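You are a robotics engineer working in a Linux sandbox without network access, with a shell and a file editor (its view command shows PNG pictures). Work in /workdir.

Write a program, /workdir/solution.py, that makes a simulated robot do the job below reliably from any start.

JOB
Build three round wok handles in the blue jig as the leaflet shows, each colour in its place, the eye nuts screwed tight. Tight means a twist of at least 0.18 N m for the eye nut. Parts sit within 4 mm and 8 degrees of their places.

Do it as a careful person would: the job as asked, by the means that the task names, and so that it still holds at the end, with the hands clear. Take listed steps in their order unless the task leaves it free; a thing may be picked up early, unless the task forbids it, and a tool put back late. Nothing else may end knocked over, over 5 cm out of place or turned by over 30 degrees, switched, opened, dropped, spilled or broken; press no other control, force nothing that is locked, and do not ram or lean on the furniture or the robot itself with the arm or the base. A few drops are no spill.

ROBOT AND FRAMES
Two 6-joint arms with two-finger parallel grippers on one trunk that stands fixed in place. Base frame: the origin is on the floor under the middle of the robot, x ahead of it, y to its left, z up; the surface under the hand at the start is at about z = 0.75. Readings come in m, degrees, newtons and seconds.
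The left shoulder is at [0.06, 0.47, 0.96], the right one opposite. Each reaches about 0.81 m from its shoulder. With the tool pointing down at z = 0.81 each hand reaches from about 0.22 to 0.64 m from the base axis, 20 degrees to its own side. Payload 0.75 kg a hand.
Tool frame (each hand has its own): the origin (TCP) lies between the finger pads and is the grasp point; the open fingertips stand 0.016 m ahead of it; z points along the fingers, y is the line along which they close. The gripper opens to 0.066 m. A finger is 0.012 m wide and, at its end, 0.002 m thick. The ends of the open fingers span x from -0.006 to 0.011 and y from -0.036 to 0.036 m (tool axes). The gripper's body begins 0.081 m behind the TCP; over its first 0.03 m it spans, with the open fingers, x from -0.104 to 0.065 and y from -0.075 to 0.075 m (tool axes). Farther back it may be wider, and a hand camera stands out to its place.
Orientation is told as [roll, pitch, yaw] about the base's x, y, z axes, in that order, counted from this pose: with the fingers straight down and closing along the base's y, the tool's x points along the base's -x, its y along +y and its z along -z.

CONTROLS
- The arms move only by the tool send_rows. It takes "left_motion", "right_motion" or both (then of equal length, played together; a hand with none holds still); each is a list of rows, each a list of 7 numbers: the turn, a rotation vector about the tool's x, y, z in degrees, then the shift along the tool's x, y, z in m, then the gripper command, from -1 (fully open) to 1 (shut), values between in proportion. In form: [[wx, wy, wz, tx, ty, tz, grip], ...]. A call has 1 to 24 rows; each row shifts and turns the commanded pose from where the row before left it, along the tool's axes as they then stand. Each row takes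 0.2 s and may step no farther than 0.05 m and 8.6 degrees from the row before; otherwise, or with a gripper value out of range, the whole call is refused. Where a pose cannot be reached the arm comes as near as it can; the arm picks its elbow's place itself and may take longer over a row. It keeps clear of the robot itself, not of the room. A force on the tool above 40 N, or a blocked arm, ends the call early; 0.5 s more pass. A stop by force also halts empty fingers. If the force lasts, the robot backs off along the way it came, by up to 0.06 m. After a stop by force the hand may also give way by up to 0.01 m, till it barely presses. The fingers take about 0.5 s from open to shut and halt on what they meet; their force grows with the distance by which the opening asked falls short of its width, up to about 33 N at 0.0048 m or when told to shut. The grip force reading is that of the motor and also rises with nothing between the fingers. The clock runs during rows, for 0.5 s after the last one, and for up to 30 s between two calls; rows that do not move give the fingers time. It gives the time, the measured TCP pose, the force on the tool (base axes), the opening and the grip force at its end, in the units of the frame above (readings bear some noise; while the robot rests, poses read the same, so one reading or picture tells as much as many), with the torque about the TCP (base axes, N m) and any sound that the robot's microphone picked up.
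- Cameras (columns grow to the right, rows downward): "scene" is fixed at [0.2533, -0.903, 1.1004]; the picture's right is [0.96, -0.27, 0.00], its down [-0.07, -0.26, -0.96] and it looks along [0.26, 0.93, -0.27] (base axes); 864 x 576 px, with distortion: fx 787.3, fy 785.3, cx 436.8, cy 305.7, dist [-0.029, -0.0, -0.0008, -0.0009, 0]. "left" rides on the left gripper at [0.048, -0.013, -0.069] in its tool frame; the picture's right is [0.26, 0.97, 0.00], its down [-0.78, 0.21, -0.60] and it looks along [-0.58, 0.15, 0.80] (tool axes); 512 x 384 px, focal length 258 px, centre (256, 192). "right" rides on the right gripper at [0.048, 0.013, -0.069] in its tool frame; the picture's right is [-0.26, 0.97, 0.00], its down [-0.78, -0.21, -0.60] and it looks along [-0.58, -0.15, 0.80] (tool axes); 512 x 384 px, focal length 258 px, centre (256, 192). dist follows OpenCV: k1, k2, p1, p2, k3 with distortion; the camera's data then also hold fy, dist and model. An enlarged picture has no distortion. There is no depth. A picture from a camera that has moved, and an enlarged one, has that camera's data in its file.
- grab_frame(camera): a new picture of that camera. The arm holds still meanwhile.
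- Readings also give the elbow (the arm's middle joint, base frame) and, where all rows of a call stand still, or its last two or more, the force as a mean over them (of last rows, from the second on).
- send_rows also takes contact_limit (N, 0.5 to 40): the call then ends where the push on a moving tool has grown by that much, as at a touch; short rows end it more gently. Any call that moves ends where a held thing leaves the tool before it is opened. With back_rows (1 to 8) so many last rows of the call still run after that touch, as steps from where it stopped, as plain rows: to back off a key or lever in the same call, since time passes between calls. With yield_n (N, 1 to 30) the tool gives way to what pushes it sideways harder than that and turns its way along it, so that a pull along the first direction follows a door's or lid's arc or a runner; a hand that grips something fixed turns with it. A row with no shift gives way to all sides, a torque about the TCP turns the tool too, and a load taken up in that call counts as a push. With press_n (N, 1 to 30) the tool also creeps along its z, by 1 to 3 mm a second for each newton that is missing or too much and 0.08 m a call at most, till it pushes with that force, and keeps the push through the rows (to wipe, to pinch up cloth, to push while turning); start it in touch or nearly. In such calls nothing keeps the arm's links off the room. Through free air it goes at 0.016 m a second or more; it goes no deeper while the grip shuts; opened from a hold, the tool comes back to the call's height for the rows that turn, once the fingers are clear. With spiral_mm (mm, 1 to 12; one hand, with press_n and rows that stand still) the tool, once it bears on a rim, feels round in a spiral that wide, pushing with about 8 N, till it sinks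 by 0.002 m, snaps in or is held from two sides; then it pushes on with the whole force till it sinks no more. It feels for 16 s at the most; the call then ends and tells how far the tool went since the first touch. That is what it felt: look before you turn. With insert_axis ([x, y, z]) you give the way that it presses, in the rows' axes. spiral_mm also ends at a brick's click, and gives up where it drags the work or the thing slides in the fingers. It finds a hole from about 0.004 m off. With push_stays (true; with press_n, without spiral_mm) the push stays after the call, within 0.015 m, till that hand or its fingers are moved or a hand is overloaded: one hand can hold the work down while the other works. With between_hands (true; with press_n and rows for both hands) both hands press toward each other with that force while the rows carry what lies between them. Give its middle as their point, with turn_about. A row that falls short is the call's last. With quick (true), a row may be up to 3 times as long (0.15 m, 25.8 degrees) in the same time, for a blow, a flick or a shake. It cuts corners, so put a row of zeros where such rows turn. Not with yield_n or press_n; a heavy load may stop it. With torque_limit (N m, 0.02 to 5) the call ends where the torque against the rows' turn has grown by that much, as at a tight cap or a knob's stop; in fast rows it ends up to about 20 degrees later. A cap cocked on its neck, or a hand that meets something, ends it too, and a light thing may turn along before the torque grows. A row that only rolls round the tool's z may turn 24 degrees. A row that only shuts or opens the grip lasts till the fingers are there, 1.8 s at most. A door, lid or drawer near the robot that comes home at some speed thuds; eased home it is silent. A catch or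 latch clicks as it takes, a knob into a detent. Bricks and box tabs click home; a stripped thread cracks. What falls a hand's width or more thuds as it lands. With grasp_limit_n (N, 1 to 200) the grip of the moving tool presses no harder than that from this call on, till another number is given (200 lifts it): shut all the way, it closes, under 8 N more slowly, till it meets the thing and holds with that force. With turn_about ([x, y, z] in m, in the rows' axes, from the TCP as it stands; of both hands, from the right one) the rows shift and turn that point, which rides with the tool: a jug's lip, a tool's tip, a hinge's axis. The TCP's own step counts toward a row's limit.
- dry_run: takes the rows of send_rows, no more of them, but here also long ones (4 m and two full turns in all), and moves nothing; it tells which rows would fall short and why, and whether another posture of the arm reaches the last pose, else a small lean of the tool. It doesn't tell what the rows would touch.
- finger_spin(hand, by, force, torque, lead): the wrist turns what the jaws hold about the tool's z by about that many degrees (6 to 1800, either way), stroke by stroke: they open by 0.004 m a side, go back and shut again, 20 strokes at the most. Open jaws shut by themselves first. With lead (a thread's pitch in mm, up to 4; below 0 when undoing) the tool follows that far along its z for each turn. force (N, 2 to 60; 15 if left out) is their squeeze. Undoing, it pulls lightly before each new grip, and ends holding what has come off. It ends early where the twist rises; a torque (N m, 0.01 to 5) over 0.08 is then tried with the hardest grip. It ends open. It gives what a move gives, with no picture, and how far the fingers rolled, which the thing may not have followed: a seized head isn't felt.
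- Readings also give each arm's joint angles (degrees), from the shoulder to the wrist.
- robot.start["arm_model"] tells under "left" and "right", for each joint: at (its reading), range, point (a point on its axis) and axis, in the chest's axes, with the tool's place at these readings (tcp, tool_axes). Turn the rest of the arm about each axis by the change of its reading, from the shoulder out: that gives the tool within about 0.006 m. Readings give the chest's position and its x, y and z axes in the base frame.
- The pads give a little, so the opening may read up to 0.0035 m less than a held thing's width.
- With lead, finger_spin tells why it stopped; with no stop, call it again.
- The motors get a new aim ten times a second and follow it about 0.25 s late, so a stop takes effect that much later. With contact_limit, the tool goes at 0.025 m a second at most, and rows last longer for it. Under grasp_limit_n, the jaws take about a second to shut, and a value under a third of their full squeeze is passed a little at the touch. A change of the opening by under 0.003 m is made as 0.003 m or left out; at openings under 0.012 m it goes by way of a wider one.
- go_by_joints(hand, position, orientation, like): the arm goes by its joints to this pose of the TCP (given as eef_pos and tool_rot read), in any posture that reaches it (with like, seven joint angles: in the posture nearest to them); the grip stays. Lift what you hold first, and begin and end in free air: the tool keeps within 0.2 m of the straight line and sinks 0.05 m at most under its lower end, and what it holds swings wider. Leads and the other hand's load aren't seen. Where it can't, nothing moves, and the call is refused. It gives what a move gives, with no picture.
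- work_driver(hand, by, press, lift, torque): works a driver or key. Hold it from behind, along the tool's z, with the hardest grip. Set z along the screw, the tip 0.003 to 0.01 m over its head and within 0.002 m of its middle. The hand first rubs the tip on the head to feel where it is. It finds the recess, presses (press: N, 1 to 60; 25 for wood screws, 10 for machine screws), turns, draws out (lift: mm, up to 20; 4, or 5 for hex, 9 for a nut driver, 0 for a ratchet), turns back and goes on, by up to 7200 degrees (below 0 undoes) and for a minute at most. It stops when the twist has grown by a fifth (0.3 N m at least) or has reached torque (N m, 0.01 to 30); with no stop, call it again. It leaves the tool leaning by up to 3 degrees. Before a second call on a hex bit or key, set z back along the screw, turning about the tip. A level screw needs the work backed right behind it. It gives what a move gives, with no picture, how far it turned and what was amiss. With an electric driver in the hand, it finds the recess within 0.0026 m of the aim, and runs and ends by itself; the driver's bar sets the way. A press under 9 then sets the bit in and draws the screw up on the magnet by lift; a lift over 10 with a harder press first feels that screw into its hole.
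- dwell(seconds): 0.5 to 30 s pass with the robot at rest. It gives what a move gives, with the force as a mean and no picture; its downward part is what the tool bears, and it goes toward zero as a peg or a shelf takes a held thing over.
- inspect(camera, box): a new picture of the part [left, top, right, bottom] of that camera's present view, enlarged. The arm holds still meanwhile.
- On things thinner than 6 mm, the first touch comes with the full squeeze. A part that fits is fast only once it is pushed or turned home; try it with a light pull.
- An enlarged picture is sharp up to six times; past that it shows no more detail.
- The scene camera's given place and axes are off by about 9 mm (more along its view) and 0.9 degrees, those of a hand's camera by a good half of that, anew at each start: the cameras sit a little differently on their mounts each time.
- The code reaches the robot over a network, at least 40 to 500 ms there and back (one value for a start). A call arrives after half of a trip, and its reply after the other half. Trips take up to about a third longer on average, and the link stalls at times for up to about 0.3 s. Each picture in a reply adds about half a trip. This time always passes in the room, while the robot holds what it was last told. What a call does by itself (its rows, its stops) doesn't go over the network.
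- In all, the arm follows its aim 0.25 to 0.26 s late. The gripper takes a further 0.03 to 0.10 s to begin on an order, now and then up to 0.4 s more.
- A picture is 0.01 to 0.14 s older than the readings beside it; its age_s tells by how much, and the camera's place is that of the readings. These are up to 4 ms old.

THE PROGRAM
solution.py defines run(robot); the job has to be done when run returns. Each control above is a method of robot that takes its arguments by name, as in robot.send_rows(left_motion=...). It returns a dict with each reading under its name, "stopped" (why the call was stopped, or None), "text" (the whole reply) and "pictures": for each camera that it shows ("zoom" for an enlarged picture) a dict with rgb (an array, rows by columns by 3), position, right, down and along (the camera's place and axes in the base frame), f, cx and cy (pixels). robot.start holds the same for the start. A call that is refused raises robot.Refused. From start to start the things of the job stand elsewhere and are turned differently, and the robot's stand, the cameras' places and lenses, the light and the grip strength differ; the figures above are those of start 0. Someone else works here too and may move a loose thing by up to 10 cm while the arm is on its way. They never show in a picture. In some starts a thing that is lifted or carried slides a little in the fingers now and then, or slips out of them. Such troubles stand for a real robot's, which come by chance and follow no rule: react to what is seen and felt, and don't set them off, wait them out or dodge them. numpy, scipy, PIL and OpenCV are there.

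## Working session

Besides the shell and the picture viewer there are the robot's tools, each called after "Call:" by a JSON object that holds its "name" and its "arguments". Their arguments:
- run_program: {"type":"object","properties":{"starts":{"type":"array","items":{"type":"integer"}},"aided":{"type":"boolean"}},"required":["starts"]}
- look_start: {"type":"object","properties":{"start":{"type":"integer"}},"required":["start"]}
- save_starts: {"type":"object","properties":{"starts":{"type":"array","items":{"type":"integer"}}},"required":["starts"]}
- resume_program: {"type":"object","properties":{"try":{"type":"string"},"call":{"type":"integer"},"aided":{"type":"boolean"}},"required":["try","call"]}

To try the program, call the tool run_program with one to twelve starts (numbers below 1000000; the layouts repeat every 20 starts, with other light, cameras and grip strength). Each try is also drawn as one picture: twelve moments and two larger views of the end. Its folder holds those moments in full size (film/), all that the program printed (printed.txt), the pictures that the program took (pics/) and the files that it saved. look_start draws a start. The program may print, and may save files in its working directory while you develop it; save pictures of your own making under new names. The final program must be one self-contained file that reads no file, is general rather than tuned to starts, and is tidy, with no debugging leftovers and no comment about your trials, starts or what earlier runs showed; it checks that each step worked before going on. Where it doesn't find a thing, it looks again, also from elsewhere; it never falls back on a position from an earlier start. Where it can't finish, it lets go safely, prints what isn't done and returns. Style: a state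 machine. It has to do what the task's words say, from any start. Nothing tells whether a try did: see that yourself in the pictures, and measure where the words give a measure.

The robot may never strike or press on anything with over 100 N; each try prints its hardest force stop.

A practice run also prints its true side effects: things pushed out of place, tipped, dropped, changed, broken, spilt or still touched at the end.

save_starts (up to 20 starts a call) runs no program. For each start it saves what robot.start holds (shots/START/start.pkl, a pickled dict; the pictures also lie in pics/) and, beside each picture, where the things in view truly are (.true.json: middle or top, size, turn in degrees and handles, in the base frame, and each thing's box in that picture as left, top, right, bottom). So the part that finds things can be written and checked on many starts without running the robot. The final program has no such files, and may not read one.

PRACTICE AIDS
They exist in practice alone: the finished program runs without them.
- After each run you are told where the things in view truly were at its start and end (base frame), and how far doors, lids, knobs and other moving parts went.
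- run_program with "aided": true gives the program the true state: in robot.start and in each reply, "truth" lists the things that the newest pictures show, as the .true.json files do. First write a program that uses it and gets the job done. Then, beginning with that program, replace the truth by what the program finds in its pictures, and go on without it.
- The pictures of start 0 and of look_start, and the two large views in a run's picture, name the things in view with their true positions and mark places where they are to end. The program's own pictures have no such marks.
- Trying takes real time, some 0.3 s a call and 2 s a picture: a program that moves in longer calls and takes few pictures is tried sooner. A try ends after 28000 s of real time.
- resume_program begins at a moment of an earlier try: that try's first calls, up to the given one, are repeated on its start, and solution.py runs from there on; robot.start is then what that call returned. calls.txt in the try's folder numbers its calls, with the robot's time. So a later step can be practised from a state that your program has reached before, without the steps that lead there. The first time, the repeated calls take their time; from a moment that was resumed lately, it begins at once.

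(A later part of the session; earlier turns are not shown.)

```bash
cd /workdir && ls && wc -l src/*.py src_bak3/*.py && cat build.sh
```

```text
build.sh
dev
last.sh
mont.py
pics
runs
shots
solution.py
src
src_bak1
src_bak2
src_bak3
start0
v
   111 src/a_geo.py
   170 src/b_shapes.py
   173 src/c_view.py
   215 src/d_arm.py
    43 src/dbg.py
    95 src/e_calib.py
   168 src/f_room.py
   158 src/g_find.py
   277 src/h_bench.py
   342 src/i_job.py
    46 src/x1.py
     7 src/x10.py
    14 src/x11.py
     9 src/x12.py
    32 src/x2.py
    19 src/x3.py
    24 src/x4.py
    16 src/x5.py
     5 src/x6.py
    16 src/x7.py
    16 src/x8.py
     4 src/x9.py
    70 src/xl.py
   106 src_bak3/a_geo.py
   169 src_bak3/b_shapes.py
   173 src_bak3/c_view.py
   206 src_bak3/d_arm.py
    43 src_bak3/dbg.py
    95 src_bak3/e_calib.py
   136 src_bak3/f_room.py
   111 src_bak3/g_find.py
   211 src_bak3/h_bench.py
   406 src_bak3/i_job.py
    46 src_bak3/x1.py
     7 src_bak3/x10.py
    14 src_bak3/x11.py
     9 src_bak3/x12.py
    32 src_bak3/x2.py
    19 src_bak3/x3.py
    24 src_bak3/x4.py
    16 src_bak3/x5.py
     5 src_bak3/x6.py
    16 src_bak3/x7.py
    16 src_bak3/x8.py
     4 src_bak3/x9.py
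    70 src_bak3/xl.py
  3964 total
#!/bin/bash
# usage: build.sh experiment.py
cd /workdir; cat src/[a-j]_*.py src/dbg.py ${1:+src/xl.py src/$1} > solution.py; cat src/[a-j]_*.py src/dbg.py src/xl.py > dev/lib.py; python3 -c "import solution"
```

```bash
cd /workdir && cat src/i_job.py
```

```text
# ---------------------------------------------------------------- the job

class Builder(Bench):
    """A state machine: each state is a method that does one step, checks it and returns the next state."""
    TIGHT, SLOT, MOST_TROUBLES, MOST_SEARCHES = 0.42, 5 * MM, 16, 4

    def __init__(self, robot):
        super().__init__(robot)
        self.order, self.tight, self.eyes = [0, 1, 2], set(), []
        self.troubles, self.searches, self.misses, self.looks, self.strokes = 0, 0, 0, 0, 0
        self.bias, self.snug, self.twisted = np.zeros(3), False, False

    def step(self, state):
        try:
            return state()
        except (Trouble, self.robot.Refused) as trouble:
            print("Trouble:", trouble)
            say('TROUBLE', state.__name__, trouble)
            self.troubles += 1
            return self.recover if self.troubles < self.MOST_TROUBLES + 3 else self.report

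    def work(self):
        state = self.study_fingers
        while state is not None:
            state = self.step(state)

    # ---- getting to know the bench

    def study_fingers(self):
        for arm in self.arms:
            self.park(arm)
        for arm in self.arms:
            side = np.sign(arm.shoulder[1])
            for x, y in ((0.45, 0.27), (0.38, 0.2), (0.5, 0.35)):
                self.travel(arm, frame((x, side * y, 1.02), hand_axes(-side * 30 * DEG, -10 * DEG)))
                views = []
                for width in (0.024, arm.OPENING):
                    arm.set_jaws(width)
                    views += [arm.look(), arm.look(apply(arm.pose, (3 * MM, 0, 8 * MM)), 2)]
                if find_mount(arm, views):
                    break
            else:
                raise Trouble("the %s camera does not make out the fingers" % arm.side)
        return self.survey

    def survey(self):
        self.views = []
        self.look_around()
        jig = find_jig(self.views)
        if jig is None:
            raise Trouble("the jig is not in sight")
        for arm in self.arms[::-1]:
            self.park(self.other(arm))
            for swing, lean in ((0, 0), (50, 15), (80, 0), (50, -20), (0, -22), (-50, -20), (-80, 0), (-50, 15), (0, 25)):
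                self.glance(arm, apply(jig, UP * JIG.height), swing * DEG, lean * DEG, 0.25)
        self.jig = calibrate(self.arms, self.views, jig)
        if self.jig is None:
            raise Trouble("the jig cannot be measured")
        self.fixtures = apply(self.jig, JIG.skin())
        return self.take_stock

    def take_stock(self):
        find_parts(self.views, self.parts, self.tiles(self.jig[:3, 3], np.inf), fallen_too=self.begun)
        if self.missing():
            print("Not in sight:", ", ".join(map(str, self.missing())))
            return self.search_everywhere
        if not self.begun:
            rods = np.array([part.foot for part in self.parts if part.kind is RODS])
            self.fixtures = np.vstack([self.fixtures] + [circle(0.025, foot + UP * 0.016, 8 * MM)[0] for foot in rods])
            self.order.sort(key=lambda place: -level_distance(self.entry(RODS, place), rods.mean(0)))
        self.begun, self.searches = True, 0
        return self.plan

    def plan(self):
        self.move, self.strokes, self.snug, self.twisted = NO_MOVE, 0, False, False
        kind = next((kind for kind in LEAFLET if not all(self.seated(kind, place) for place in self.order)), None)
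        if kind is None or self.troubles >= self.MOST_TROUBLES:
            return self.clear_hands
        if self.missing():
            return self.search_everywhere
        for part in self.parts:
            if is_fallen(part.pose):
                return self.begin(self.righting_move(part), part)
        if all(part.place is None for part in self.parts) and (move := self.early_move()).cost < np.inf:
            return self.begin(move, move.part)
        places = [place for place in self.order if not self.seated(kind, place)]
        for place in places:
            later = self.order[self.order.index(place) + 1:] if kind is RODS else []
            spare = [pocket for pocket in later if pocket in places]
            parts = [part for part in self.parts if part.kind is kind and part.colour == kind.colours[place] and part.place in [None] + later]
            move = cheapest(self.next_move(part, place, spare) for part in parts)
            if move.cost < np.inf:
                break
        return self.begin(move, parts[0])

    def begin(self, move, part):
        self.move = move if move.cost < np.inf else NO_MOVE._replace(part=part)
        if move.cost == np.inf:
            raise Trouble("no hand can bring the %s on its way" % part)
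        return self.approach

    # ---- taking a part

    def approach(self):
        _, arm, part, grip, _, _ = self.move
        self.park(self.other(arm))
        self.travel(arm, backed_off(part.pose @ grip.pose, self.STAND_OFF))
        arm.set_jaws(grip.opening)
        view = arm.look() if part.kind is RODS else arm.look(part.middle, 2)
        if part.place is not None:
            view.leave_out(apply(self.seat(RODS, part.place), corners(9 * MM, 9 * MM, 0)))
        step, support = resting(view, part.kind.shape, part.pose, 16 * MM)
        note(view, [(part.kind.shape, shifted_on_table(part.kind.shape, part.pose, step))])
        say('  standing', step * (1e3, 1e3, 1 / DEG), '%.2f' % support, tr(self.robot, part.kind.name, part.foot))
        if support < 0.8 * part.kind.plain:
            raise Trouble("the %s is not where it was" % part)
        part.pose = shifted_on_table(part.kind.shape, part.pose, step)
        return self.grasp if np.hypot(*step[:2]) < 14 * MM else self.plan

    def grasp(self):
        _, arm, part, grip, _, _ = self.move
        tool = part.pose @ grip.pose
        arm.go(backed_off(tool, 16 * MM), pace=0.02)
        arm.settle(backed_off(tool, 10 * MM), 1.5 * MM, 4 * MM)
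        arm.settle(tool, 1.5 * MM, 1.2 * MM)
        say('  grip off', difference(tool, arm.pose)[:3] * 1e3)
        arm.shut()
        self.in_hand, part.place = inverse(arm.pose) @ part.pose, None
        self.in_hand[1, 3] = 0
        self.check_hold()
        arm.go(moved(arm.pose, UP * self.LIFT), pace=0.02)
        self.look_in_hand()
        return self.carry

    def look_in_hand(self):
        """Makes sure of the held part and of how it sits in the fingers, and returns the picture."""
        self.check_hold()
        _, arm, part, grip, _, _ = self.move
        view = arm.look(apply(part.pose, UP * 4 * MM), 2)
        pose, support = in_fingers(view, part.kind.shape, self.in_hand)
        note(view, [(part.kind.shape, view.camera @ inverse(arm.mount) @ pose)])
        say('  in hand', difference(self.in_hand, pose)[:3] * 1e3, difference(self.in_hand, pose)[3:] / DEG, '%.2f' % support, arm.width, tr(self.robot, part.kind.name, part.foot))
        if support > 0.3:
            self.in_hand = pose
            self.check_hold()
        planned, now = inverse(grip.pose), self.in_hand
        if np.linalg.norm((now - planned)[:3, 3]) > 8 * MM + part.kind.shape.height / 4 or now[:3, 2] @ planned[:3, 2] < np.cos(12 * DEG):
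            raise Trouble("the %s has slid in the fingers" % part)
        return view

    def holding(self, pose):
        """The tool's pose that gives the held part this pose."""
        return pose @ inverse(self.in_hand)

    def carry(self):
        _, arm, part, _, target, place = self.move
        foot = target[:3, 3] if place is None else self.entry(part.kind, place)
        self.travel(arm, self.holding(frame(foot + UP * (self.HOVER + 10 * MM), target[:3, :3])))
        arm.settle(frame(foot + UP * self.HOVER, target[:3, :3]), 3 * MM, 4 * MM, self.in_hand)
        self.misses = 0
        return self.set_down if place is None else self.post_watcher

    def set_down(self):
        _, arm, part, grip, target, _ = self.move
        self.look_in_hand()
        arm.settle(self.holding(moved(target, UP * 8 * MM)), 3 * MM, 4 * MM)
        arm.sink(self.holding(target)[2, 3] - 2 * MM, 4 * MM)
        self.check_hold()
        part.pose = moved(target, (part.foot - target[:3, 3]) * (1, 1, 0))
        self.let_go(grip.opening)
        return self.plan

    def let_go(self, opening):
        arm = self.move.arm
        arm.set_jaws(opening)
        self.in_hand = None
        arm.go(backed_off(arm.pose, self.STAND_OFF), pace=0.02)

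    # ---- fitting a part

    def post_watcher(self):
        _, arm, part, _, target, place = self.move
        if self.misses > 7:
            raise Trouble("the %s does not go on" % part)
        entry, hand = self.entry(part.kind, place), Hand(arm, arm.OPENING)
        lowered = moved(arm.pose, UP * (target[2, 3] - part.foot[2]))
        sweep = [hand.skin(pose) for pose in (between(arm.pose, lowered, 0.5), lowered, backed_off(lowered, self.STAND_OFF))]
        posts = self.posts(self.other(arm), entry, (15 if part.kind is RODS else 28) * DEG, sweep)
        if len(posts) < 1 + (part.kind is RODS):
            raise Trouble("there is no place to watch the %s from" % part)
        if part.kind is RODS or self.misses // 2 % 2 and len(posts) > 1:
            pairs = combinations(posts, 2)
        else:
            pairs = product([Post(0, arm, arm.pose)], posts)
        self.eyes = self.crossed_posts(pairs, entry, self.misses // (2 if part.kind is RODS else 4))
        self.looks = 0
        return self.align

    def measure(self):
        """The held part's pose, as two crossed views show it against its entry. None if that is unclear."""
        _, arm, part, _, _, place = self.move
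        shape, entry = part.kind.shape, self.entry(part.kind, place)
        if part.kind is RODS:
            mark, spins = (MOUTH, frame(entry, self.jig[:3, :3])), (0, 7, -7, 16, -16, 27, -27, 39, -39)
        else:
            mark, spins = (CROWN if part.kind is NUTS else TIP, frame(entry)), (0,)
        own_view = self.look_in_hand()
        guess, sideways, readings, supports = arm.pose @ self.in_hand, [], [], []
        self.eyes.reverse()
        for post in self.eyes:
            view = own_view if post.arm is arm else self.watch(post, entry + UP * 12 * MM)
            held, held_support = spun_sighting(view, shape, guess, 2 * MM if post.arm is arm else 7 * MM, spins)
            view.leave_out(apply(held, shape.skin))
            found, mark_support = sighting(view, *mark, 6 * MM, 1 * DEG, 1 * DEG)
            note(view, [(shape, held), (mark[0], found)])
            sideways.append(unit(np.cross(UP, entry - view.camera[:3, 3]))[:2])
            readings.append([sideways[-1] @ (held - found)[:2, 3], sideways[-1] @ (held - found)[:2, 2],
                             wrapped(yaw_of(held) - yaw_of(guess) - yaw_of(found) + yaw_of(mark[1]), np.pi / 2)])
            supports += [held_support, mark_support]
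        shift, tilt, spins = np.linalg.solve(sideways, readings)[:, 0], np.linalg.solve(sideways, readings)[:, 1], np.array(readings)[:, 2]
        spin = (spins[0] + wrapped(spins[1] - spins[0], np.pi / 2) / 2) * (part.kind is RODS)
        say('  measure', shift * 1e3, 'bias', (shift + entry[:2] - guess[:2, 3]) * 1e3, 'tilt', tilt / DEG, (tilt - guess[:2, 2]) / DEG, 'spin', np.array(readings)[:, 2] / DEG, 'sup', np.array(supports), 'det %.2f' % np.linalg.det(sideways))
        if min(supports) < 0.25:
            return None
        self.in_hand = self.in_hand @ upright((0, 0, 0), spin)
        return frame((*entry[:2] + shift, guess[2, 3]), turn((-tilt[1], tilt[0], 0)) @ turn(UP * (yaw_of(guess) + spin)))

    def align(self):
        """Measures the held part and brings it to where a dip of the shoulder lands it on its entry."""
        _, arm, part, _, _, place = self.move
        seen = self.measure()
        self.looks += 1
        if seen is None or self.looks > 5:
            self.misses += 2
            return self.post_watcher
        entry, load = self.entry(part.kind, place), inverse(arm.pose) @ seen
        self.bias = (arm.pose @ self.in_hand - seen)[:3, 3]
        yaw = yaw_of(seen) - wrapped(yaw_of(seen) - yaw_of(self.jig), np.pi / 2) * (part.kind is RODS)
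        if not arm.can_take(upright(entry + UP * self.HOVER, yaw) @ inverse(load), 6 * DEG, arm.FULL_STRETCH + 10 * MM):
            raise Trouble("the hand cannot line the %s up" % part)
        for attempt in range(12):
            now = arm.pose @ load
            gap = now[2, 3] - entry[2]
            landing = (arm.chain(arm.dipped(gap) + arm.offsets) @ load)[:3, 3]
            askew = np.linalg.norm(difference(now, upright(entry, yaw))[3:])
            say('    miss', (landing - entry)[:2] * 1e3, 'gap %.1f askew %.1f' % (gap * 1e3, askew / DEG))
            if level_distance(landing, entry) < part.kind.leeway * (1 + attempt / 20) and askew < 2.2 * DEG and 2 * MM < gap < 22 * MM:
                return self.insert if alike(seen, now, 8 * MM, 4 * DEG) else self.align
            slant = (arm.chain(arm.dipped(self.HOVER) + arm.offsets) @ load - now)[:3, 3]
            arm.go(upright(entry - slant, yaw) @ inverse(load))
            self.check_hold()
        return self.align

    def insert(self):
        _, arm, part, grip, target, place = self.move
        entry = self.entry(part.kind, place)
        entered = arm.sink(self.holding(frame(entry, part.pose[:3, :3]))[2, 3] - 9 * MM)
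        self.check_hold()
        say('  entered', entered, '%.1f' % ((part.foot[2] - entry[2]) * 1e3), tr(self.robot, part.kind.name, entry))
        if part.kind is NUTS:
            watcher = next(post for post in self.eyes[::-1] if post.arm is not arm)
            entered = 1.5 * MM < self.nut_depth(self.watch(watcher, entry), part.pose) < 6 * MM
        if not entered:
            self.misses += 1
            arm.dip(part.foot[2] - entry[2] - self.HOVER)
            return self.post_watcher
        if part.kind is NUTS:
            return self.start_thread
        depth = descent(Hand(arm, grip.opening), arm.pose, self.obstacles(part), part.foot[2] - target[2, 3] - 2 * MM, 2 * MM)
        say('  deeper %.0f fall %.0f' % (depth * 1e3, (part.foot[2] - depth - target[2, 3]) * 1e3))
        if depth:
            arm.go(moved(arm.pose, -UP * depth), pace=0.008)
        part.pose, part.place = upright(target[:3, 3], yaw_of(self.jig)), place
        self.let_go(grip.opening)
        return self.verify

    def views_of_seat(self):
        """Pictures of the move's place by the other hand, from one side after another."""
        watcher, point = self.other(self.move.arm), self.move.part.middle
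        if level_distance(watcher.pose[:3, 3], point) < 0.3:
            yield self.watch(Post(0, watcher, watcher.pose), point)
        for post in self.posts(watcher, point, 28 * DEG)[:3]:
            yield self.watch(post, point)

    def verify(self):
        """Looks whether the part has come down on its seat."""
        part = self.move.part
        for view in self.views_of_seat():
            pose, support = sighting(view, part.kind.shape, part.pose, 6 * MM, 1 * DEG)
            note(view, [(part.kind.shape, pose)])
            say('  verify', (pose - part.pose)[:3, 3] * 1e3, '%.2f' % support, tr(self.robot, part.kind.name, part.foot))
            if support > 0.42 and abs(pose - part.pose)[2, 3] < 3.5 * MM:
                print("The %s is at place %d." % (part, part.place + 1))
                return self.plan
        print("The %s is not on its seat." % part)
        return self.search_nearby

    # ---- screwing a nut down

    def nut_depth(self, view, guess):
        """How far a view from the side shows the nut to be down over the rod's tip; zero if it is not on it."""
        entry = self.entry(NUTS, self.move.place)
        nut, nut_support = spun_sighting(view, NUT, guess, 7 * MM, [0, 12, -12] + list(range(30, 160, 20)))
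        view.leave_out(apply(nut, NUT.skin))
        crown, crown_support = sighting(view, CROWN, frame(entry), 6 * MM, 1 * DEG)
        note(view, [(NUT, nut), (CROWN, crown)])
        sight = unit(entry - view.camera[:3, 3])
        sideways = unit(np.cross(UP, sight))
        aside, depth = np.array([sideways, np.cross(sight, sideways) / np.hypot(*sight[:2])]) @ (crown - nut)[:3, 3]
        say('  on tip: aside %.1f sunk %.1f' % (aside * 1e3, depth * 1e3), '%.2f %.2f' % (nut_support, crown_support))
        return depth * (abs(aside) < 2 * MM and min(nut_support, crown_support) > 0.3)

    def start_thread(self):
        _, arm, part, _, _, place = self.move
        self.park(self.other(arm))
        arm.relax()
        part.place, self.in_hand = place, None
        return self.screw

    def round_ring(self, axes=None):
        """The tool's pose that has the top of the nut's ring between the pads: with these axes, or at the start of a stroke."""
        _, _, _, grip, target, place = self.move
        height = NUT.eye_height + NUT.ring - min(5 + self.strokes / 2, 10.5) * MM
        return frame(self.entry(NUTS, place) + self.bias + UP * height, (target @ grip.pose)[:3, :3] if axes is None else axes)

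    def screw(self):
        """Drives the nut on to the end of a half turn. The fingers barely hold its ring, so that a leaning hand does not drag it."""
        arm = self.move.arm
        arm.set_jaws(self.SLOT)
        stopped = arm.roll(np.pi - arm.rolled(self.round_ring()), torque_limit=0.12)
        say('  stroke', self.strokes, '%.0f %.2f' % (arm.rolled(self.round_ring()) / DEG, arm.twist()), arm.width, (arm.pose - self.round_ring())[:3, 3] * 1e3)
        self.strokes, self.snug = self.strokes + 1, bool(stopped) or arm.twist() > 0.22 or self.strokes > 13
        return self.wind_back

    def wind_back(self):
        """Opens the jaws, turns back, and looks whether the nut has followed the fingers."""
        _, arm, part, _, target, _ = self.move
        expected, goal = jaw_heading(arm.pose) + 5 * DEG, self.round_ring()
        arm.set_jaws(0.05)
        arm.follow([np.r_[arm.joints[:5], between_joints] for between_joints in np.linspace(arm.joints[5], arm.posture(goal)[5], 3)[1:]])
        arm.settle(goal, 2 * MM, 2.5 * MM)
        return self.screw
```

```bash
cd /workdir && sed -n 255,406p src_bak3/i_job.py
```

```text
        _, arm, part, _, _, target, place = self.move
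        watcher = self.other(arm)
        for post in [Post(0, watcher, watcher.pose)] * (part.kind is not NUTS) + self.posts(watcher, part.middle, 28 * DEG)[:3]:
            view = self.watch(post, part.middle)
            if part.kind is NUTS:
                if self.nut_depth(view, part.pose) > 7.5 * MM:
                    self.tight.add(place)
                    return self.plan
                continue
            pose, support = sighting(view, part.kind.shape, target, 6 * MM, 1 * DEG)
            note(view, [(part.kind.shape, pose)])
            say('  verify', (pose - target)[:3, 3] * 1e3, '%.2f' % support, tr(self.robot, part.kind.name, part.foot))
            if support > 0.4 and abs(pose - target)[2, 3] < 3.5 * MM:
                return self.plan
        raise Trouble("the %s is not seen on its seat" % part)

    # ---- screwing a nut down

    def nut_depth(self, view, guess):
        """How far a view from the side shows the nut to be down over the rod's tip; zero if it is not on it."""
        entry = self.entry(NUTS, self.move.place)
        nut, nut_support = spun_sighting(view, NUT, guess, 7 * MM, (0, 12, -12))
        view.leave_out(apply(nut, NUT.skin))
        crown, crown_support = sighting(view, CROWN, frame(entry), 6 * MM, 1 * DEG)
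        note(view, [(NUT, nut), (CROWN, crown)])
        sight = unit(entry - view.camera[:3, 3])
        sideways = unit(np.cross(UP, sight))
        aside, depth = np.array([sideways, np.cross(sight, sideways) / np.hypot(*sight[:2])]) @ (crown - nut)[:3, 3]
        say('  on tip: aside %.1f sunk %.1f' % (aside * 1e3, depth * 1e3), '%.2f %.2f' % (nut_support, crown_support))
        return depth * (abs(aside) < 2 * MM and min(nut_support, crown_support) > 0.3)

    def start_thread(self):
        _, arm, part, _, _, _, place = self.move
        self.park(self.other(arm))
        arm.lean_down(0)
        self.strokes, self.stroke_start, self.snug = 0, arm.pose, False
        part.place, self.in_hand = place, None
        return self.screw

    def round_ring(self, axes):
        """The tool's pose, with these axes, that has the top of the nut's ring between the pads."""
        depth = min(3.5 + self.strokes / 2, 9) * MM
        return frame(self.entry(NUTS, self.move.place) + self.bias + UP * (NUT.middle + NUT.ring - 1.5 * MM - depth), axes)

    def screw(self):
        """Drives the nut on to the end of a half turn. The fingers barely hold its ring, so that a leaning hand does not drag it."""
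        arm = self.move.arm
        arm.set_jaws(self.SLOT)
        stopped = arm.roll(np.pi - arm.rolled(self.stroke_start), torque_limit=0.12)
        say('  stroke', self.strokes, '%.0f %.2f' % (arm.rolled(self.stroke_start) / DEG, arm.twist()), arm.width, (arm.pose - self.round_ring(None))[:3, 3] * 1e3)
        self.strokes, self.snug = self.strokes + 1, bool(stopped) or arm.twist() > 0.22 or self.strokes > 14
        if self.strokes > 26:
            raise Trouble("the eye nut does not get tight")
        return self.wind_back

    def wind_back(self):
        """Opens the jaws, turns back, and looks whether the nut has followed the fingers."""
        _, arm, part, _, _, target, _ = self.move
        expected, goal = jaw_heading(arm.pose) + 5 * DEG, self.round_ring(self.stroke_start[:3, :3])
        arm.set_jaws(0.05)
        arm.roll(-arm.rolled(goal))
        arm.settle(goal, 2 * MM, 2.5 * MM)
        guess = upright(goal[:3, 3] - UP * (NUT.middle + NUT.ring - 1.5 * MM), expected)
        view = arm.look(apply(guess, UP * 15 * MM), 2)
        pose, support = spun_sighting(view, NUT, guess, 5 * MM, range(0, 180, 15))
        note(view, [(NUT, pose)])
        say('  wound back: lag %.0f phase %.0f %.2f' % (wrapped(yaw_of(pose) - expected, np.pi) / DEG, roll_into_plane(arm.pose, yaw_of(pose)) / DEG, support), (pose - guess)[:3, 3] * 1e3)
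        if support < 0.3:
            part.place = None
            raise Trouble("the eye nut is not on the rod")
        part.pose = upright(target[:3, 3], yaw_of(pose))
        if self.snug or abs(wrapped(part.yaw - expected, np.pi)) > 25 * DEG:
            return self.face_ring
        if abs(phase := roll_into_plane(arm.pose, part.yaw)) > 15 * DEG:
            arm.roll(phase)
        return self.screw

    def face_ring(self):
        """Leans the hand as nearly in the ring's plane as it can, where a hard grip is true, and takes the ring."""
        _, arm, part, lean, _, _, _ = self.move
        hand, obstacles, options = Hand(arm, 0.05), self.obstacles(part), [(np.inf, arm.pose)]
        for swing, slant in product(np.arange(-60, 61, 10) * DEG, np.arange(4 * DEG, lean + 9 * DEG, 4 * DEG)):
            pose = self.round_ring(hand_axes(arm.bearing(part.foot) + swing, slant))
            pose = pose @ upright((0, 0, 0), wrapped(roll_into_plane(pose, part.yaw), np.pi))
            askew = abs((pose @ upright((0, 0, 0), 10 * DEG))[2, 1])
            options.append((0.3 * strain(arm, hand, [pose], obstacles) + (askew / (6 * DEG)) ** 2 + slant, pose))
        goal = min(options, key=lambda option: option[0])[1]
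        say('  face: lean %.0f askew %.0f stretch %.3f' % (np.arccos(-goal[2, 2]) / DEG, goal[2, 1] / DEG, arm.stretch(goal)))
        arm.go(goal, pace=0.02)
        arm.settle(goal, 1.5 * MM, 2 * MM)
        arm.shut()
        self.snug = False
        return self.tighten

    def tighten(self):
        """Turns the nut on in small steps till the twist is there."""
        _, arm, part, _, _, target, _ = self.move
        for _ in range(12):
            arm.roll(4 * DEG)
            say('    step', '%.0f %.2f' % (jaw_heading(arm.pose) / DEG, arm.twist()), arm.width, (arm.pose - self.round_ring(None))[:3, 3] * 1e3)
            if arm.twist() > self.TIGHT:
                part.pose = upright(target[:3, 3], jaw_heading(arm.pose))
                self.let_go(0.05)
                return self.verify
        self.snug = arm.twist() > 0.2
        return self.wind_back

    # ---- troubles and the end

    def recover(self):
        _, arm, part, _, _, _, _ = self.move
        if self.jig is None:
            return self.study_fingers
        if part is None:
            return self.search_everywhere
        if self.in_hand is not None:
            return self.put_aside
        if part.kind is NUTS and part.place is not None:
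            return self.wind_back
        arm.set_jaws(max(part.kind.opening, arm.width))
        return self.search_nearby

    def put_aside(self):
        """Chooses a free spot for the held part, so that it can be taken anew."""
        _, arm, part, _, _, _, _ = self.move
        spot = self.free_spots(part, [arm])[0][:3, 3]
        yaw = part.yaw + arm.bearing(spot) - jaw_heading(arm.pose)
        self.move = self.move._replace(target=upright(spot, yaw), place=None)
        self.park(self.other(arm))
        return self.carry

    def search_nearby(self):
        part, spot = self.move.part, np.r_[self.move.part.foot[:2], TABLE]
        part.pose, part.place, self.move, self.views = None, None, NO_MOVE, []
        for arm in (self.other(self.nearest(spot)), self.nearest(spot)):
            self.park(self.other(arm))
            for swing, ahead in ((-35, 0.05), (0, -0.06), (35, 0.05)):
                self.glance(arm, spot + heading(arm.bearing(spot)) * ahead, swing * DEG, -10 * DEG, 0.3)
        find_parts(self.views, self.parts, self.tiles(spot, 0.15))
        for v in self.views: note(v, [])
        say('  truth', tr(self.robot, part.kind.name, spot))
        return self.plan

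    def search_everywhere(self):
        self.views = []
        self.look_around()
        return self.take_stock

    def finish(self):
        for arm in self.arms:
            self.park(arm)
        return None
```

```bash
cd /workdir && cat src/h_bench.py
```

```text
# ---------------------------------------------------------------- the bench

# One carry of a part: with which arm and grip, to which pose, and to which of the jig's places (None: the table).
Move = namedtuple("Move", "cost arm part grip target place")
Post = namedtuple("Post", "cost arm pose")
NO_MOVE, RELAY_COST = Move(np.inf, *[None] * 5), 8


def cheapest(moves):
    return min(moves, key=lambda move: move.cost, default=NO_MOVE)


class Bench:
    """What is known of the jig, the parts and the hands, and the ways to move and look among them."""
    HOVER, STAND_OFF, LIFT, HEADROOM = 13 * MM, 50 * MM, 40 * MM, 0.95

    def __init__(self, robot):
        self.robot = robot
        self.arms = [Arm(robot, side) for side in ("left", "right")]
        self.parts = [Part(kind, colour) for kind in LEAFLET for colour in kind.colours]
        self.jig, self.fixtures, self.views, self.rounds = None, np.zeros((0, 3)), [], 0
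        self.move, self.in_hand = NO_MOVE, None

    # ---- where things are

    def other(self, arm):
        return self.arms[arm is self.arms[0]]

    def nearest(self, point):
        return min(self.arms, key=lambda arm: level_distance(arm.shoulder, point))

    def seat(self, kind, place):
        return moved(self.jig @ frame(JIG.mouth(place)), UP * (JIG.floor - JIG.height + kind.seat))

    def entry(self, kind, place):
        """Where the foot of a part meets the pocket or the rod's tip."""
        return apply(self.jig, JIG.mouth(place)) if kind is RODS else apply(self.seat(RODS, place), UP * ROD.height)

    def seated(self, kind, place):
        return next((part for part in self.parts if part.kind is kind and part.place == place), None)

    def missing(self):
        return [part for part in self.parts if part.pose is None]

    def obstacles(self, but=None):
        return np.vstack([self.fixtures] + [part.skin() for part in self.parts if part is not but and part.pose is not None])

    def hand(self, arm):
        loaded = self.in_hand is not None and arm is self.move.arm
        return Hand(arm, arm.width, apply(self.in_hand, self.move.part.kind.shape.skin[::3]) if loaded else None)

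    def surroundings(self, arm):
        other = self.other(arm)
        return np.vstack([self.obstacles(None if self.in_hand is None else self.move.part), self.hand(other).skin(other.pose)])

    def tiles(self, middle, reach):
        """The middles of the table's tiles that are within reach of a point and of an arm, and not under the jig."""
        tiles = np.array(list(product(np.arange(0.22, 0.8, TILE), np.arange(-0.6, 0.5, TILE), [TABLE])))
        under_jig = (abs(apply(inverse(self.jig), tiles)[:, :2]) < (JIG.half_x - TILE / 3, JIG.half_y - TILE / 3)).all(1)
        reachable = np.min([level_distance(tiles, arm.shoulder) for arm in self.arms], axis=0) < 0.76
        return tiles[reachable & ~under_jig & (level_distance(tiles, middle) < reach)]

    # ---- getting about

    def check_hold(self):
        if self.in_hand is not None:
            _, arm, part, grip, _, _ = self.move
            part.pose = arm.pose @ self.in_hand
            if not grip.girth - min(5 * MM, 0.7 * grip.girth) < arm.width < grip.girth + 3 * MM:
                self.in_hand = None
                raise Trouble("the %s is not in the fingers" % part)

    def travel(self, arm, goal):
        """Takes a hand to the goal around everything else. The joints' friction can feign a push, so a stop is tried again."""
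        for pace in (0.04, 0.02, 0.01):
            if alike(arm.pose, goal, 15 * MM, 5 * DEG):
                return
            arm.go(*route(arm, self.hand(arm), goal, self.surroundings(arm)), pace=pace)
            self.check_hold()
        if not alike(arm.pose, goal, 25 * MM, 10 * DEG):
            raise Trouble("the %s arm is stopped on its way" % arm.side)

    def park(self, arm):
        side = np.sign(arm.shoulder[1])
        self.travel(arm, frame((0.33, side * 0.33, 1.03), hand_axes(-side * 25 * DEG, 0)))

    def posts(self, arm, point, slant, more_obstacles=()):
        """Free poses from which a hand's camera has a close view of the point, the best one for each direction."""
        hand, obstacles, posts = Hand(arm, arm.OPENING), np.vstack([self.surroundings(arm), *more_obstacles]), []
        screens = self.obstacles()
        screens = screens[(level_distance(screens, point) > 0.03) & (screens[:, 2] > point[2] + 3 * MM)] - point
        for swing in np.arange(-60, 61, 15) * DEG:
            ways = product(np.array([0, 7, 14]) * DEG, (0.24, 0.28, 0.32, 0.38))
            for cost, extra, distance in sorted((extra + 4 * distance, extra, distance) for extra, distance in ways):
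                pose = arm.viewing(point, hand_axes(arm.bearing(point) + swing, slant + extra), distance, -6 * DEG)
                if hand.clearance(pose, obstacles) > 25 * MM and arm.can_take(pose, stretch=arm.EASY_STRETCH):
                    ray = unit((pose @ arm.mount)[:3, 3] - point)
                    screened = (np.linalg.norm(np.cross(screens, ray), axis=1) < 14 * MM) & (screens @ ray > 0)
                    posts.append(Post(cost + 0.6 * abs(swing) + 3 * screened.any(), arm, pose))
                    break
        if len(posts) < 2:
            raise Trouble("the %s hand finds no place to look from" % arm.side)
        return sorted(posts, key=lambda post: post.cost)

    def crossed_posts(self, pairs, point, choice):
        """One of the best of these pairs of posts, by how handy they are and how squarely their views of the point cross."""
        def cost(pair):
            first, second = (unit((point - (post.pose @ post.arm.mount)[:3, 3]) * (1, 1, 0)) for post in pair)
            return pair[0].cost + pair[1].cost + 3 * (first @ second) ** 2

        best = sorted(pairs, key=cost)[:3]
        return list(best[choice % len(best)])

    def watch(self, post, point):
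        """An enlarged picture of the point from a post."""
        holder = self.other(post.arm)
        post.arm.set_jaws(post.arm.OPENING)
        self.travel(post.arm, post.pose)
        view = post.arm.look(point, np.clip(np.linalg.norm((post.pose @ post.arm.mount)[:3, 3] - point) / 0.075, 3, 5))
        view.leave_out_fingers(holder.pose, holder.width)
        return view

    def glance(self, arm, point, swing, lean, distance):
        """Adds a picture of the point from high above, taken from the free pose that is nearest to the one asked for."""
        hand, obstacles = Hand(arm, arm.OPENING), self.surroundings(arm)
        changes = product(np.arange(0, 0.19, 0.03), np.arange(0, 41, 5) * DEG)
        for farther, extra in sorted(changes, key=lambda change: 4 * change[0] + change[1]):
            pose = arm.viewing(point, hand_axes(arm.bearing(point) + swing, lean + extra), distance + farther, 16 * DEG)
            if (pose[2, 3] > self.HEADROOM and hand.clearance(pose, obstacles) > 25 * MM
                    and arm.can_take(pose, 20 * DEG, arm.EASY_STRETCH)):
                arm.set_jaws(arm.OPENING)
                self.travel(arm, pose)
                self.views.append(arm.look())
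                return

    def look_around(self):
        """Adds pictures of the whole bench, from other angles in each round."""
        spots = (0.34, 0.38), (0.5, 0.38), (0.66, 0.36), (0.66, 0.2), (0.5, 0.2), (0.34, 0.26), (0.34, 0.12), (0.38, 0), (0.62, 0.03)
        for arm in self.arms:
            self.park(self.other(arm))
            for k, (x, y) in enumerate(spots):
                swing = (-1) ** (k + self.rounds) * (15 + 7 * self.rounds % 20) * DEG
                self.glance(arm, np.array([x, np.sign(arm.shoulder[1]) * y - 0.06, TABLE]), swing, -10 * DEG, 0.33)
        self.rounds += 1

    # ---- choosing a move

    def best_move(self, arm, part, target, place, more_obstacles=()):
        """The least awkward way for that arm to bring the part to the target."""
        kind, best = part.kind, NO_MOVE
        hand, obstacles = Hand(arm, kind.opening), np.vstack([self.obstacles(part), *more_obstacles])
        foot = target[:3, 3] if place is None or kind is RODS else self.entry(kind, place) - UP * 12 * MM
        swings = np.arange(-105, 106, 15) * DEG
        azimuths = part.yaw + np.array([0, np.pi]) if kind is NUTS else arm.bearing(part.foot) + swings
        keyed = place is not None if kind is RODS else place is None and kind is NUTS

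        def cost(point, azimuth, lean, rise, drop=0.0):
            grip = grip_pose(kind, point, azimuth, lean)
            total = strain(arm, hand, [grip, backed_off(grip, self.STAND_OFF / 2), moved(grip, UP * rise)], obstacles)
            return total + ((drop - descent(hand, grip, obstacles, drop, 15 * MM)) / 0.06) ** 2 if total < best.cost else total

        for lean in np.arange(kind.leans[0], kind.leans[2] + 1e-6, 4 * DEG):
            if keyed:
                turns = yaw_of(target) - part.yaw + np.arange(0, 2 * np.pi, kind.shape.period)
                endings = [min((cost(foot, azimuth + by, lean, 35 * MM), azimuth + by) for by in turns) for azimuth in azimuths]
            else:
                lasts = arm.bearing(foot) + (swings[8:10] if kind is NUTS else swings[3:-3])
                endings = [min((cost(foot, last, lean, 25 * MM, foot[2] - target[2, 3]), last) for last in lasts)] * len(azimuths)
            for azimuth, (ending, last) in zip(azimuths, endings):
                total = ending + ((lean - kind.leans[1]) / (12 * DEG)) ** 2
                total += cost(part.foot, azimuth, lean, self.LIFT) if total < best.cost else 0
                if total < best.cost:
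                    grip = Grip(inverse(part.pose) @ grip_pose(kind, part.foot, azimuth, lean), kind.opening, kind.girth)
                    best = Move(total, arm, part, grip, upright(target[:3, 3], part.yaw + last - azimuth), place)
        return best

    def free_spots(self, part, arms, distance=0.42):
        """Points on the table with room around them, about that far from the shoulders of these arms, the best first."""
        obstacles = self.obstacles(part)
        spots = [np.array([x, y, TABLE]) for x in np.arange(0.31, 0.44, 0.02) for y in np.arange(-0.42, 0.33, 0.02)]
        spots.sort(key=lambda spot: 0.3 * max(abs(level_distance(spot, arm.shoulder) - distance) for arm in arms)
                   - min(level_distance(obstacles, spot).min(), 0.075))
        return spots[:6]

    def stations(self, part, arms):
        """Poses in which a part can wait on the table for any of these arms."""
        return [upright(spot, np.mean([arm.bearing(spot) % np.pi for arm in arms])) for spot in self.free_spots(part, arms)]

    def early_move(self):
        """A move that fetches a part from where the growing handles would bar the way to it, if there is such a part."""
        for part in self.parts:
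            if part.kind is not RODS and part.foot[0] > self.jig[0, 3]:
                arm, steps = self.nearest(part.foot), [kind for kind in LEAFLET if kind.seat <= part.kind.seat]
                handles = [apply(self.seat(kind, place), kind.shape.skin) for kind in steps for place in range(3)]
                station = self.stations(part, [arm])[0]
                move = self.best_move(arm, part, station, None)
                if move.cost + 3 < self.best_move(arm, part, station, None, handles).cost:
                    return move
        return NO_MOVE

    def followed_by(self, first, choose_second):
        """The move, with the cost added of the one that must follow it."""
        part, pose = first.part, first.part.pose
        part.pose = first.target
        second = choose_second()
        part.pose = pose
        return first._replace(cost=first.cost + RELAY_COST + second.cost)

    def next_move(self, part, place, spare_pockets):
        """The first move on the part's easiest way to its place: straight there, or to where the other arm takes over."""
        goal = self.seat(part.kind, place)
        best = cheapest(self.best_move(arm, part, goal, place) for arm in self.arms)
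        if part.kind is RODS:
            stations = [(self.seat(RODS, pocket), pocket) for pocket in spare_pockets]
        else:
            stations = [(station, None) for station in self.stations(part, self.arms)]
        for station in stations if best.cost > RELAY_COST else ():
            first = self.best_move(self.nearest(part.foot), part, *station)
            if first.cost + RELAY_COST < best.cost:
                best = cheapest([best, self.followed_by(first, lambda: self.best_move(self.nearest(goal[:3, 3]), part, goal, place))])
        return best

    # ---- choosing a move for a part that has fallen over or slid

    def standing_room(self, arm, part):
        """Poses in which the arm might stand the part on the table."""
        spots = [spot for distance in (0.42, 0.52, 0.62) for spot in self.free_spots(part, [arm], distance)[::3]]
        return [upright(spot, yaw) for spot in spots for yaw in np.arange(0, 2 * np.pi, 15 * DEG)]

    def lying_room(self, arm, part):
        """Poses in which the arm might lay the part on the table."""
        return [lying(part.kind, spot, arm.bearing(spot) + swing * DEG)
                for spot in self.free_spots(part, [arm], 0.38)[::5] for swing in (-60, -30, 0, 30, 60)]

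    def put_down(self, arm, part, grip, targets):
        """The best of the moves that put the part, held with that grip, down in one of these poses."""
        hand, obstacles, moves = Hand(arm, grip.opening), self.obstacles(part), []
        for target in targets:
            tool = target @ grip.pose
            cost = strain(arm, hand, [tool, moved(tool, UP * 25 * MM), backed_off(tool, self.STAND_OFF)], obstacles)
            if cost < np.inf and level_distance(apply(target, part.kind.shape.skin[::7])[:, None], obstacles).min() > 15 * MM:
                moves.append(Move(cost, arm, part, grip, target, None))
        return cheapest(moves)

    def shift_fallen(self, part, ways, room):
        """The best move of a lying part into room(arm, part). A way to take it is a lean along its axis, and half a turn or none."""
        repose, obstacles, moves = part.kind.repose, self.obstacles(part), []
        waist, azimuth = apply(part.pose, UP * repose.waist), np.arctan2(part.pose[1, 2], part.pose[0, 2])
        for arm in self.arms:
            hand, options = Hand(arm, repose.girth + 20 * MM), []
            for lean, half_turn in ways:
                tool = pinch(waist, TABLE + 0.5 * MM, 6 * MM, azimuth + half_turn * np.pi, lean * DEG)
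                cost = strain(arm, hand, [tool, moved(tool, UP * self.LIFT), backed_off(tool, self.STAND_OFF)], obstacles)
                options.append((cost + abs(lean) / 60, tool))
            for cost, tool in sorted(options, key=lambda option: option[0])[:2]:
                if cost < np.inf:
                    move = self.put_down(arm, part, Grip(inverse(part.pose) @ tool, repose.girth + 20 * MM, repose.girth), room(arm, part))
                    moves.append(move._replace(cost=move.cost + cost))
        return cheapest(moves)

    def righting_move(self, part):
        """The move that stands a lying part up, or that first lays it where this is easier."""
        def stand_up():
            return self.shift_fallen(part, [(-43, 0), (-46, 0), (-49, 0)], self.standing_room)

        best = stand_up()
        if part.kind.repose.reversible:
            pose, part.pose = part.pose, part.pose @ frame(UP * part.kind.shape.height, turn((np.pi, 0, 0)))
            other = stand_up()
            best, part.pose = (other, part.pose) if other.cost < best.cost else (best, pose)
        if best.cost > 2 * RELAY_COST:
            first = self.shift_fallen(part, list(product((-30, -15, 0, 15, 30), (0, 1))), self.lying_room)
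            if first.cost < np.inf:
                best = cheapest([best, self.followed_by(first, stand_up)])
        return best
```

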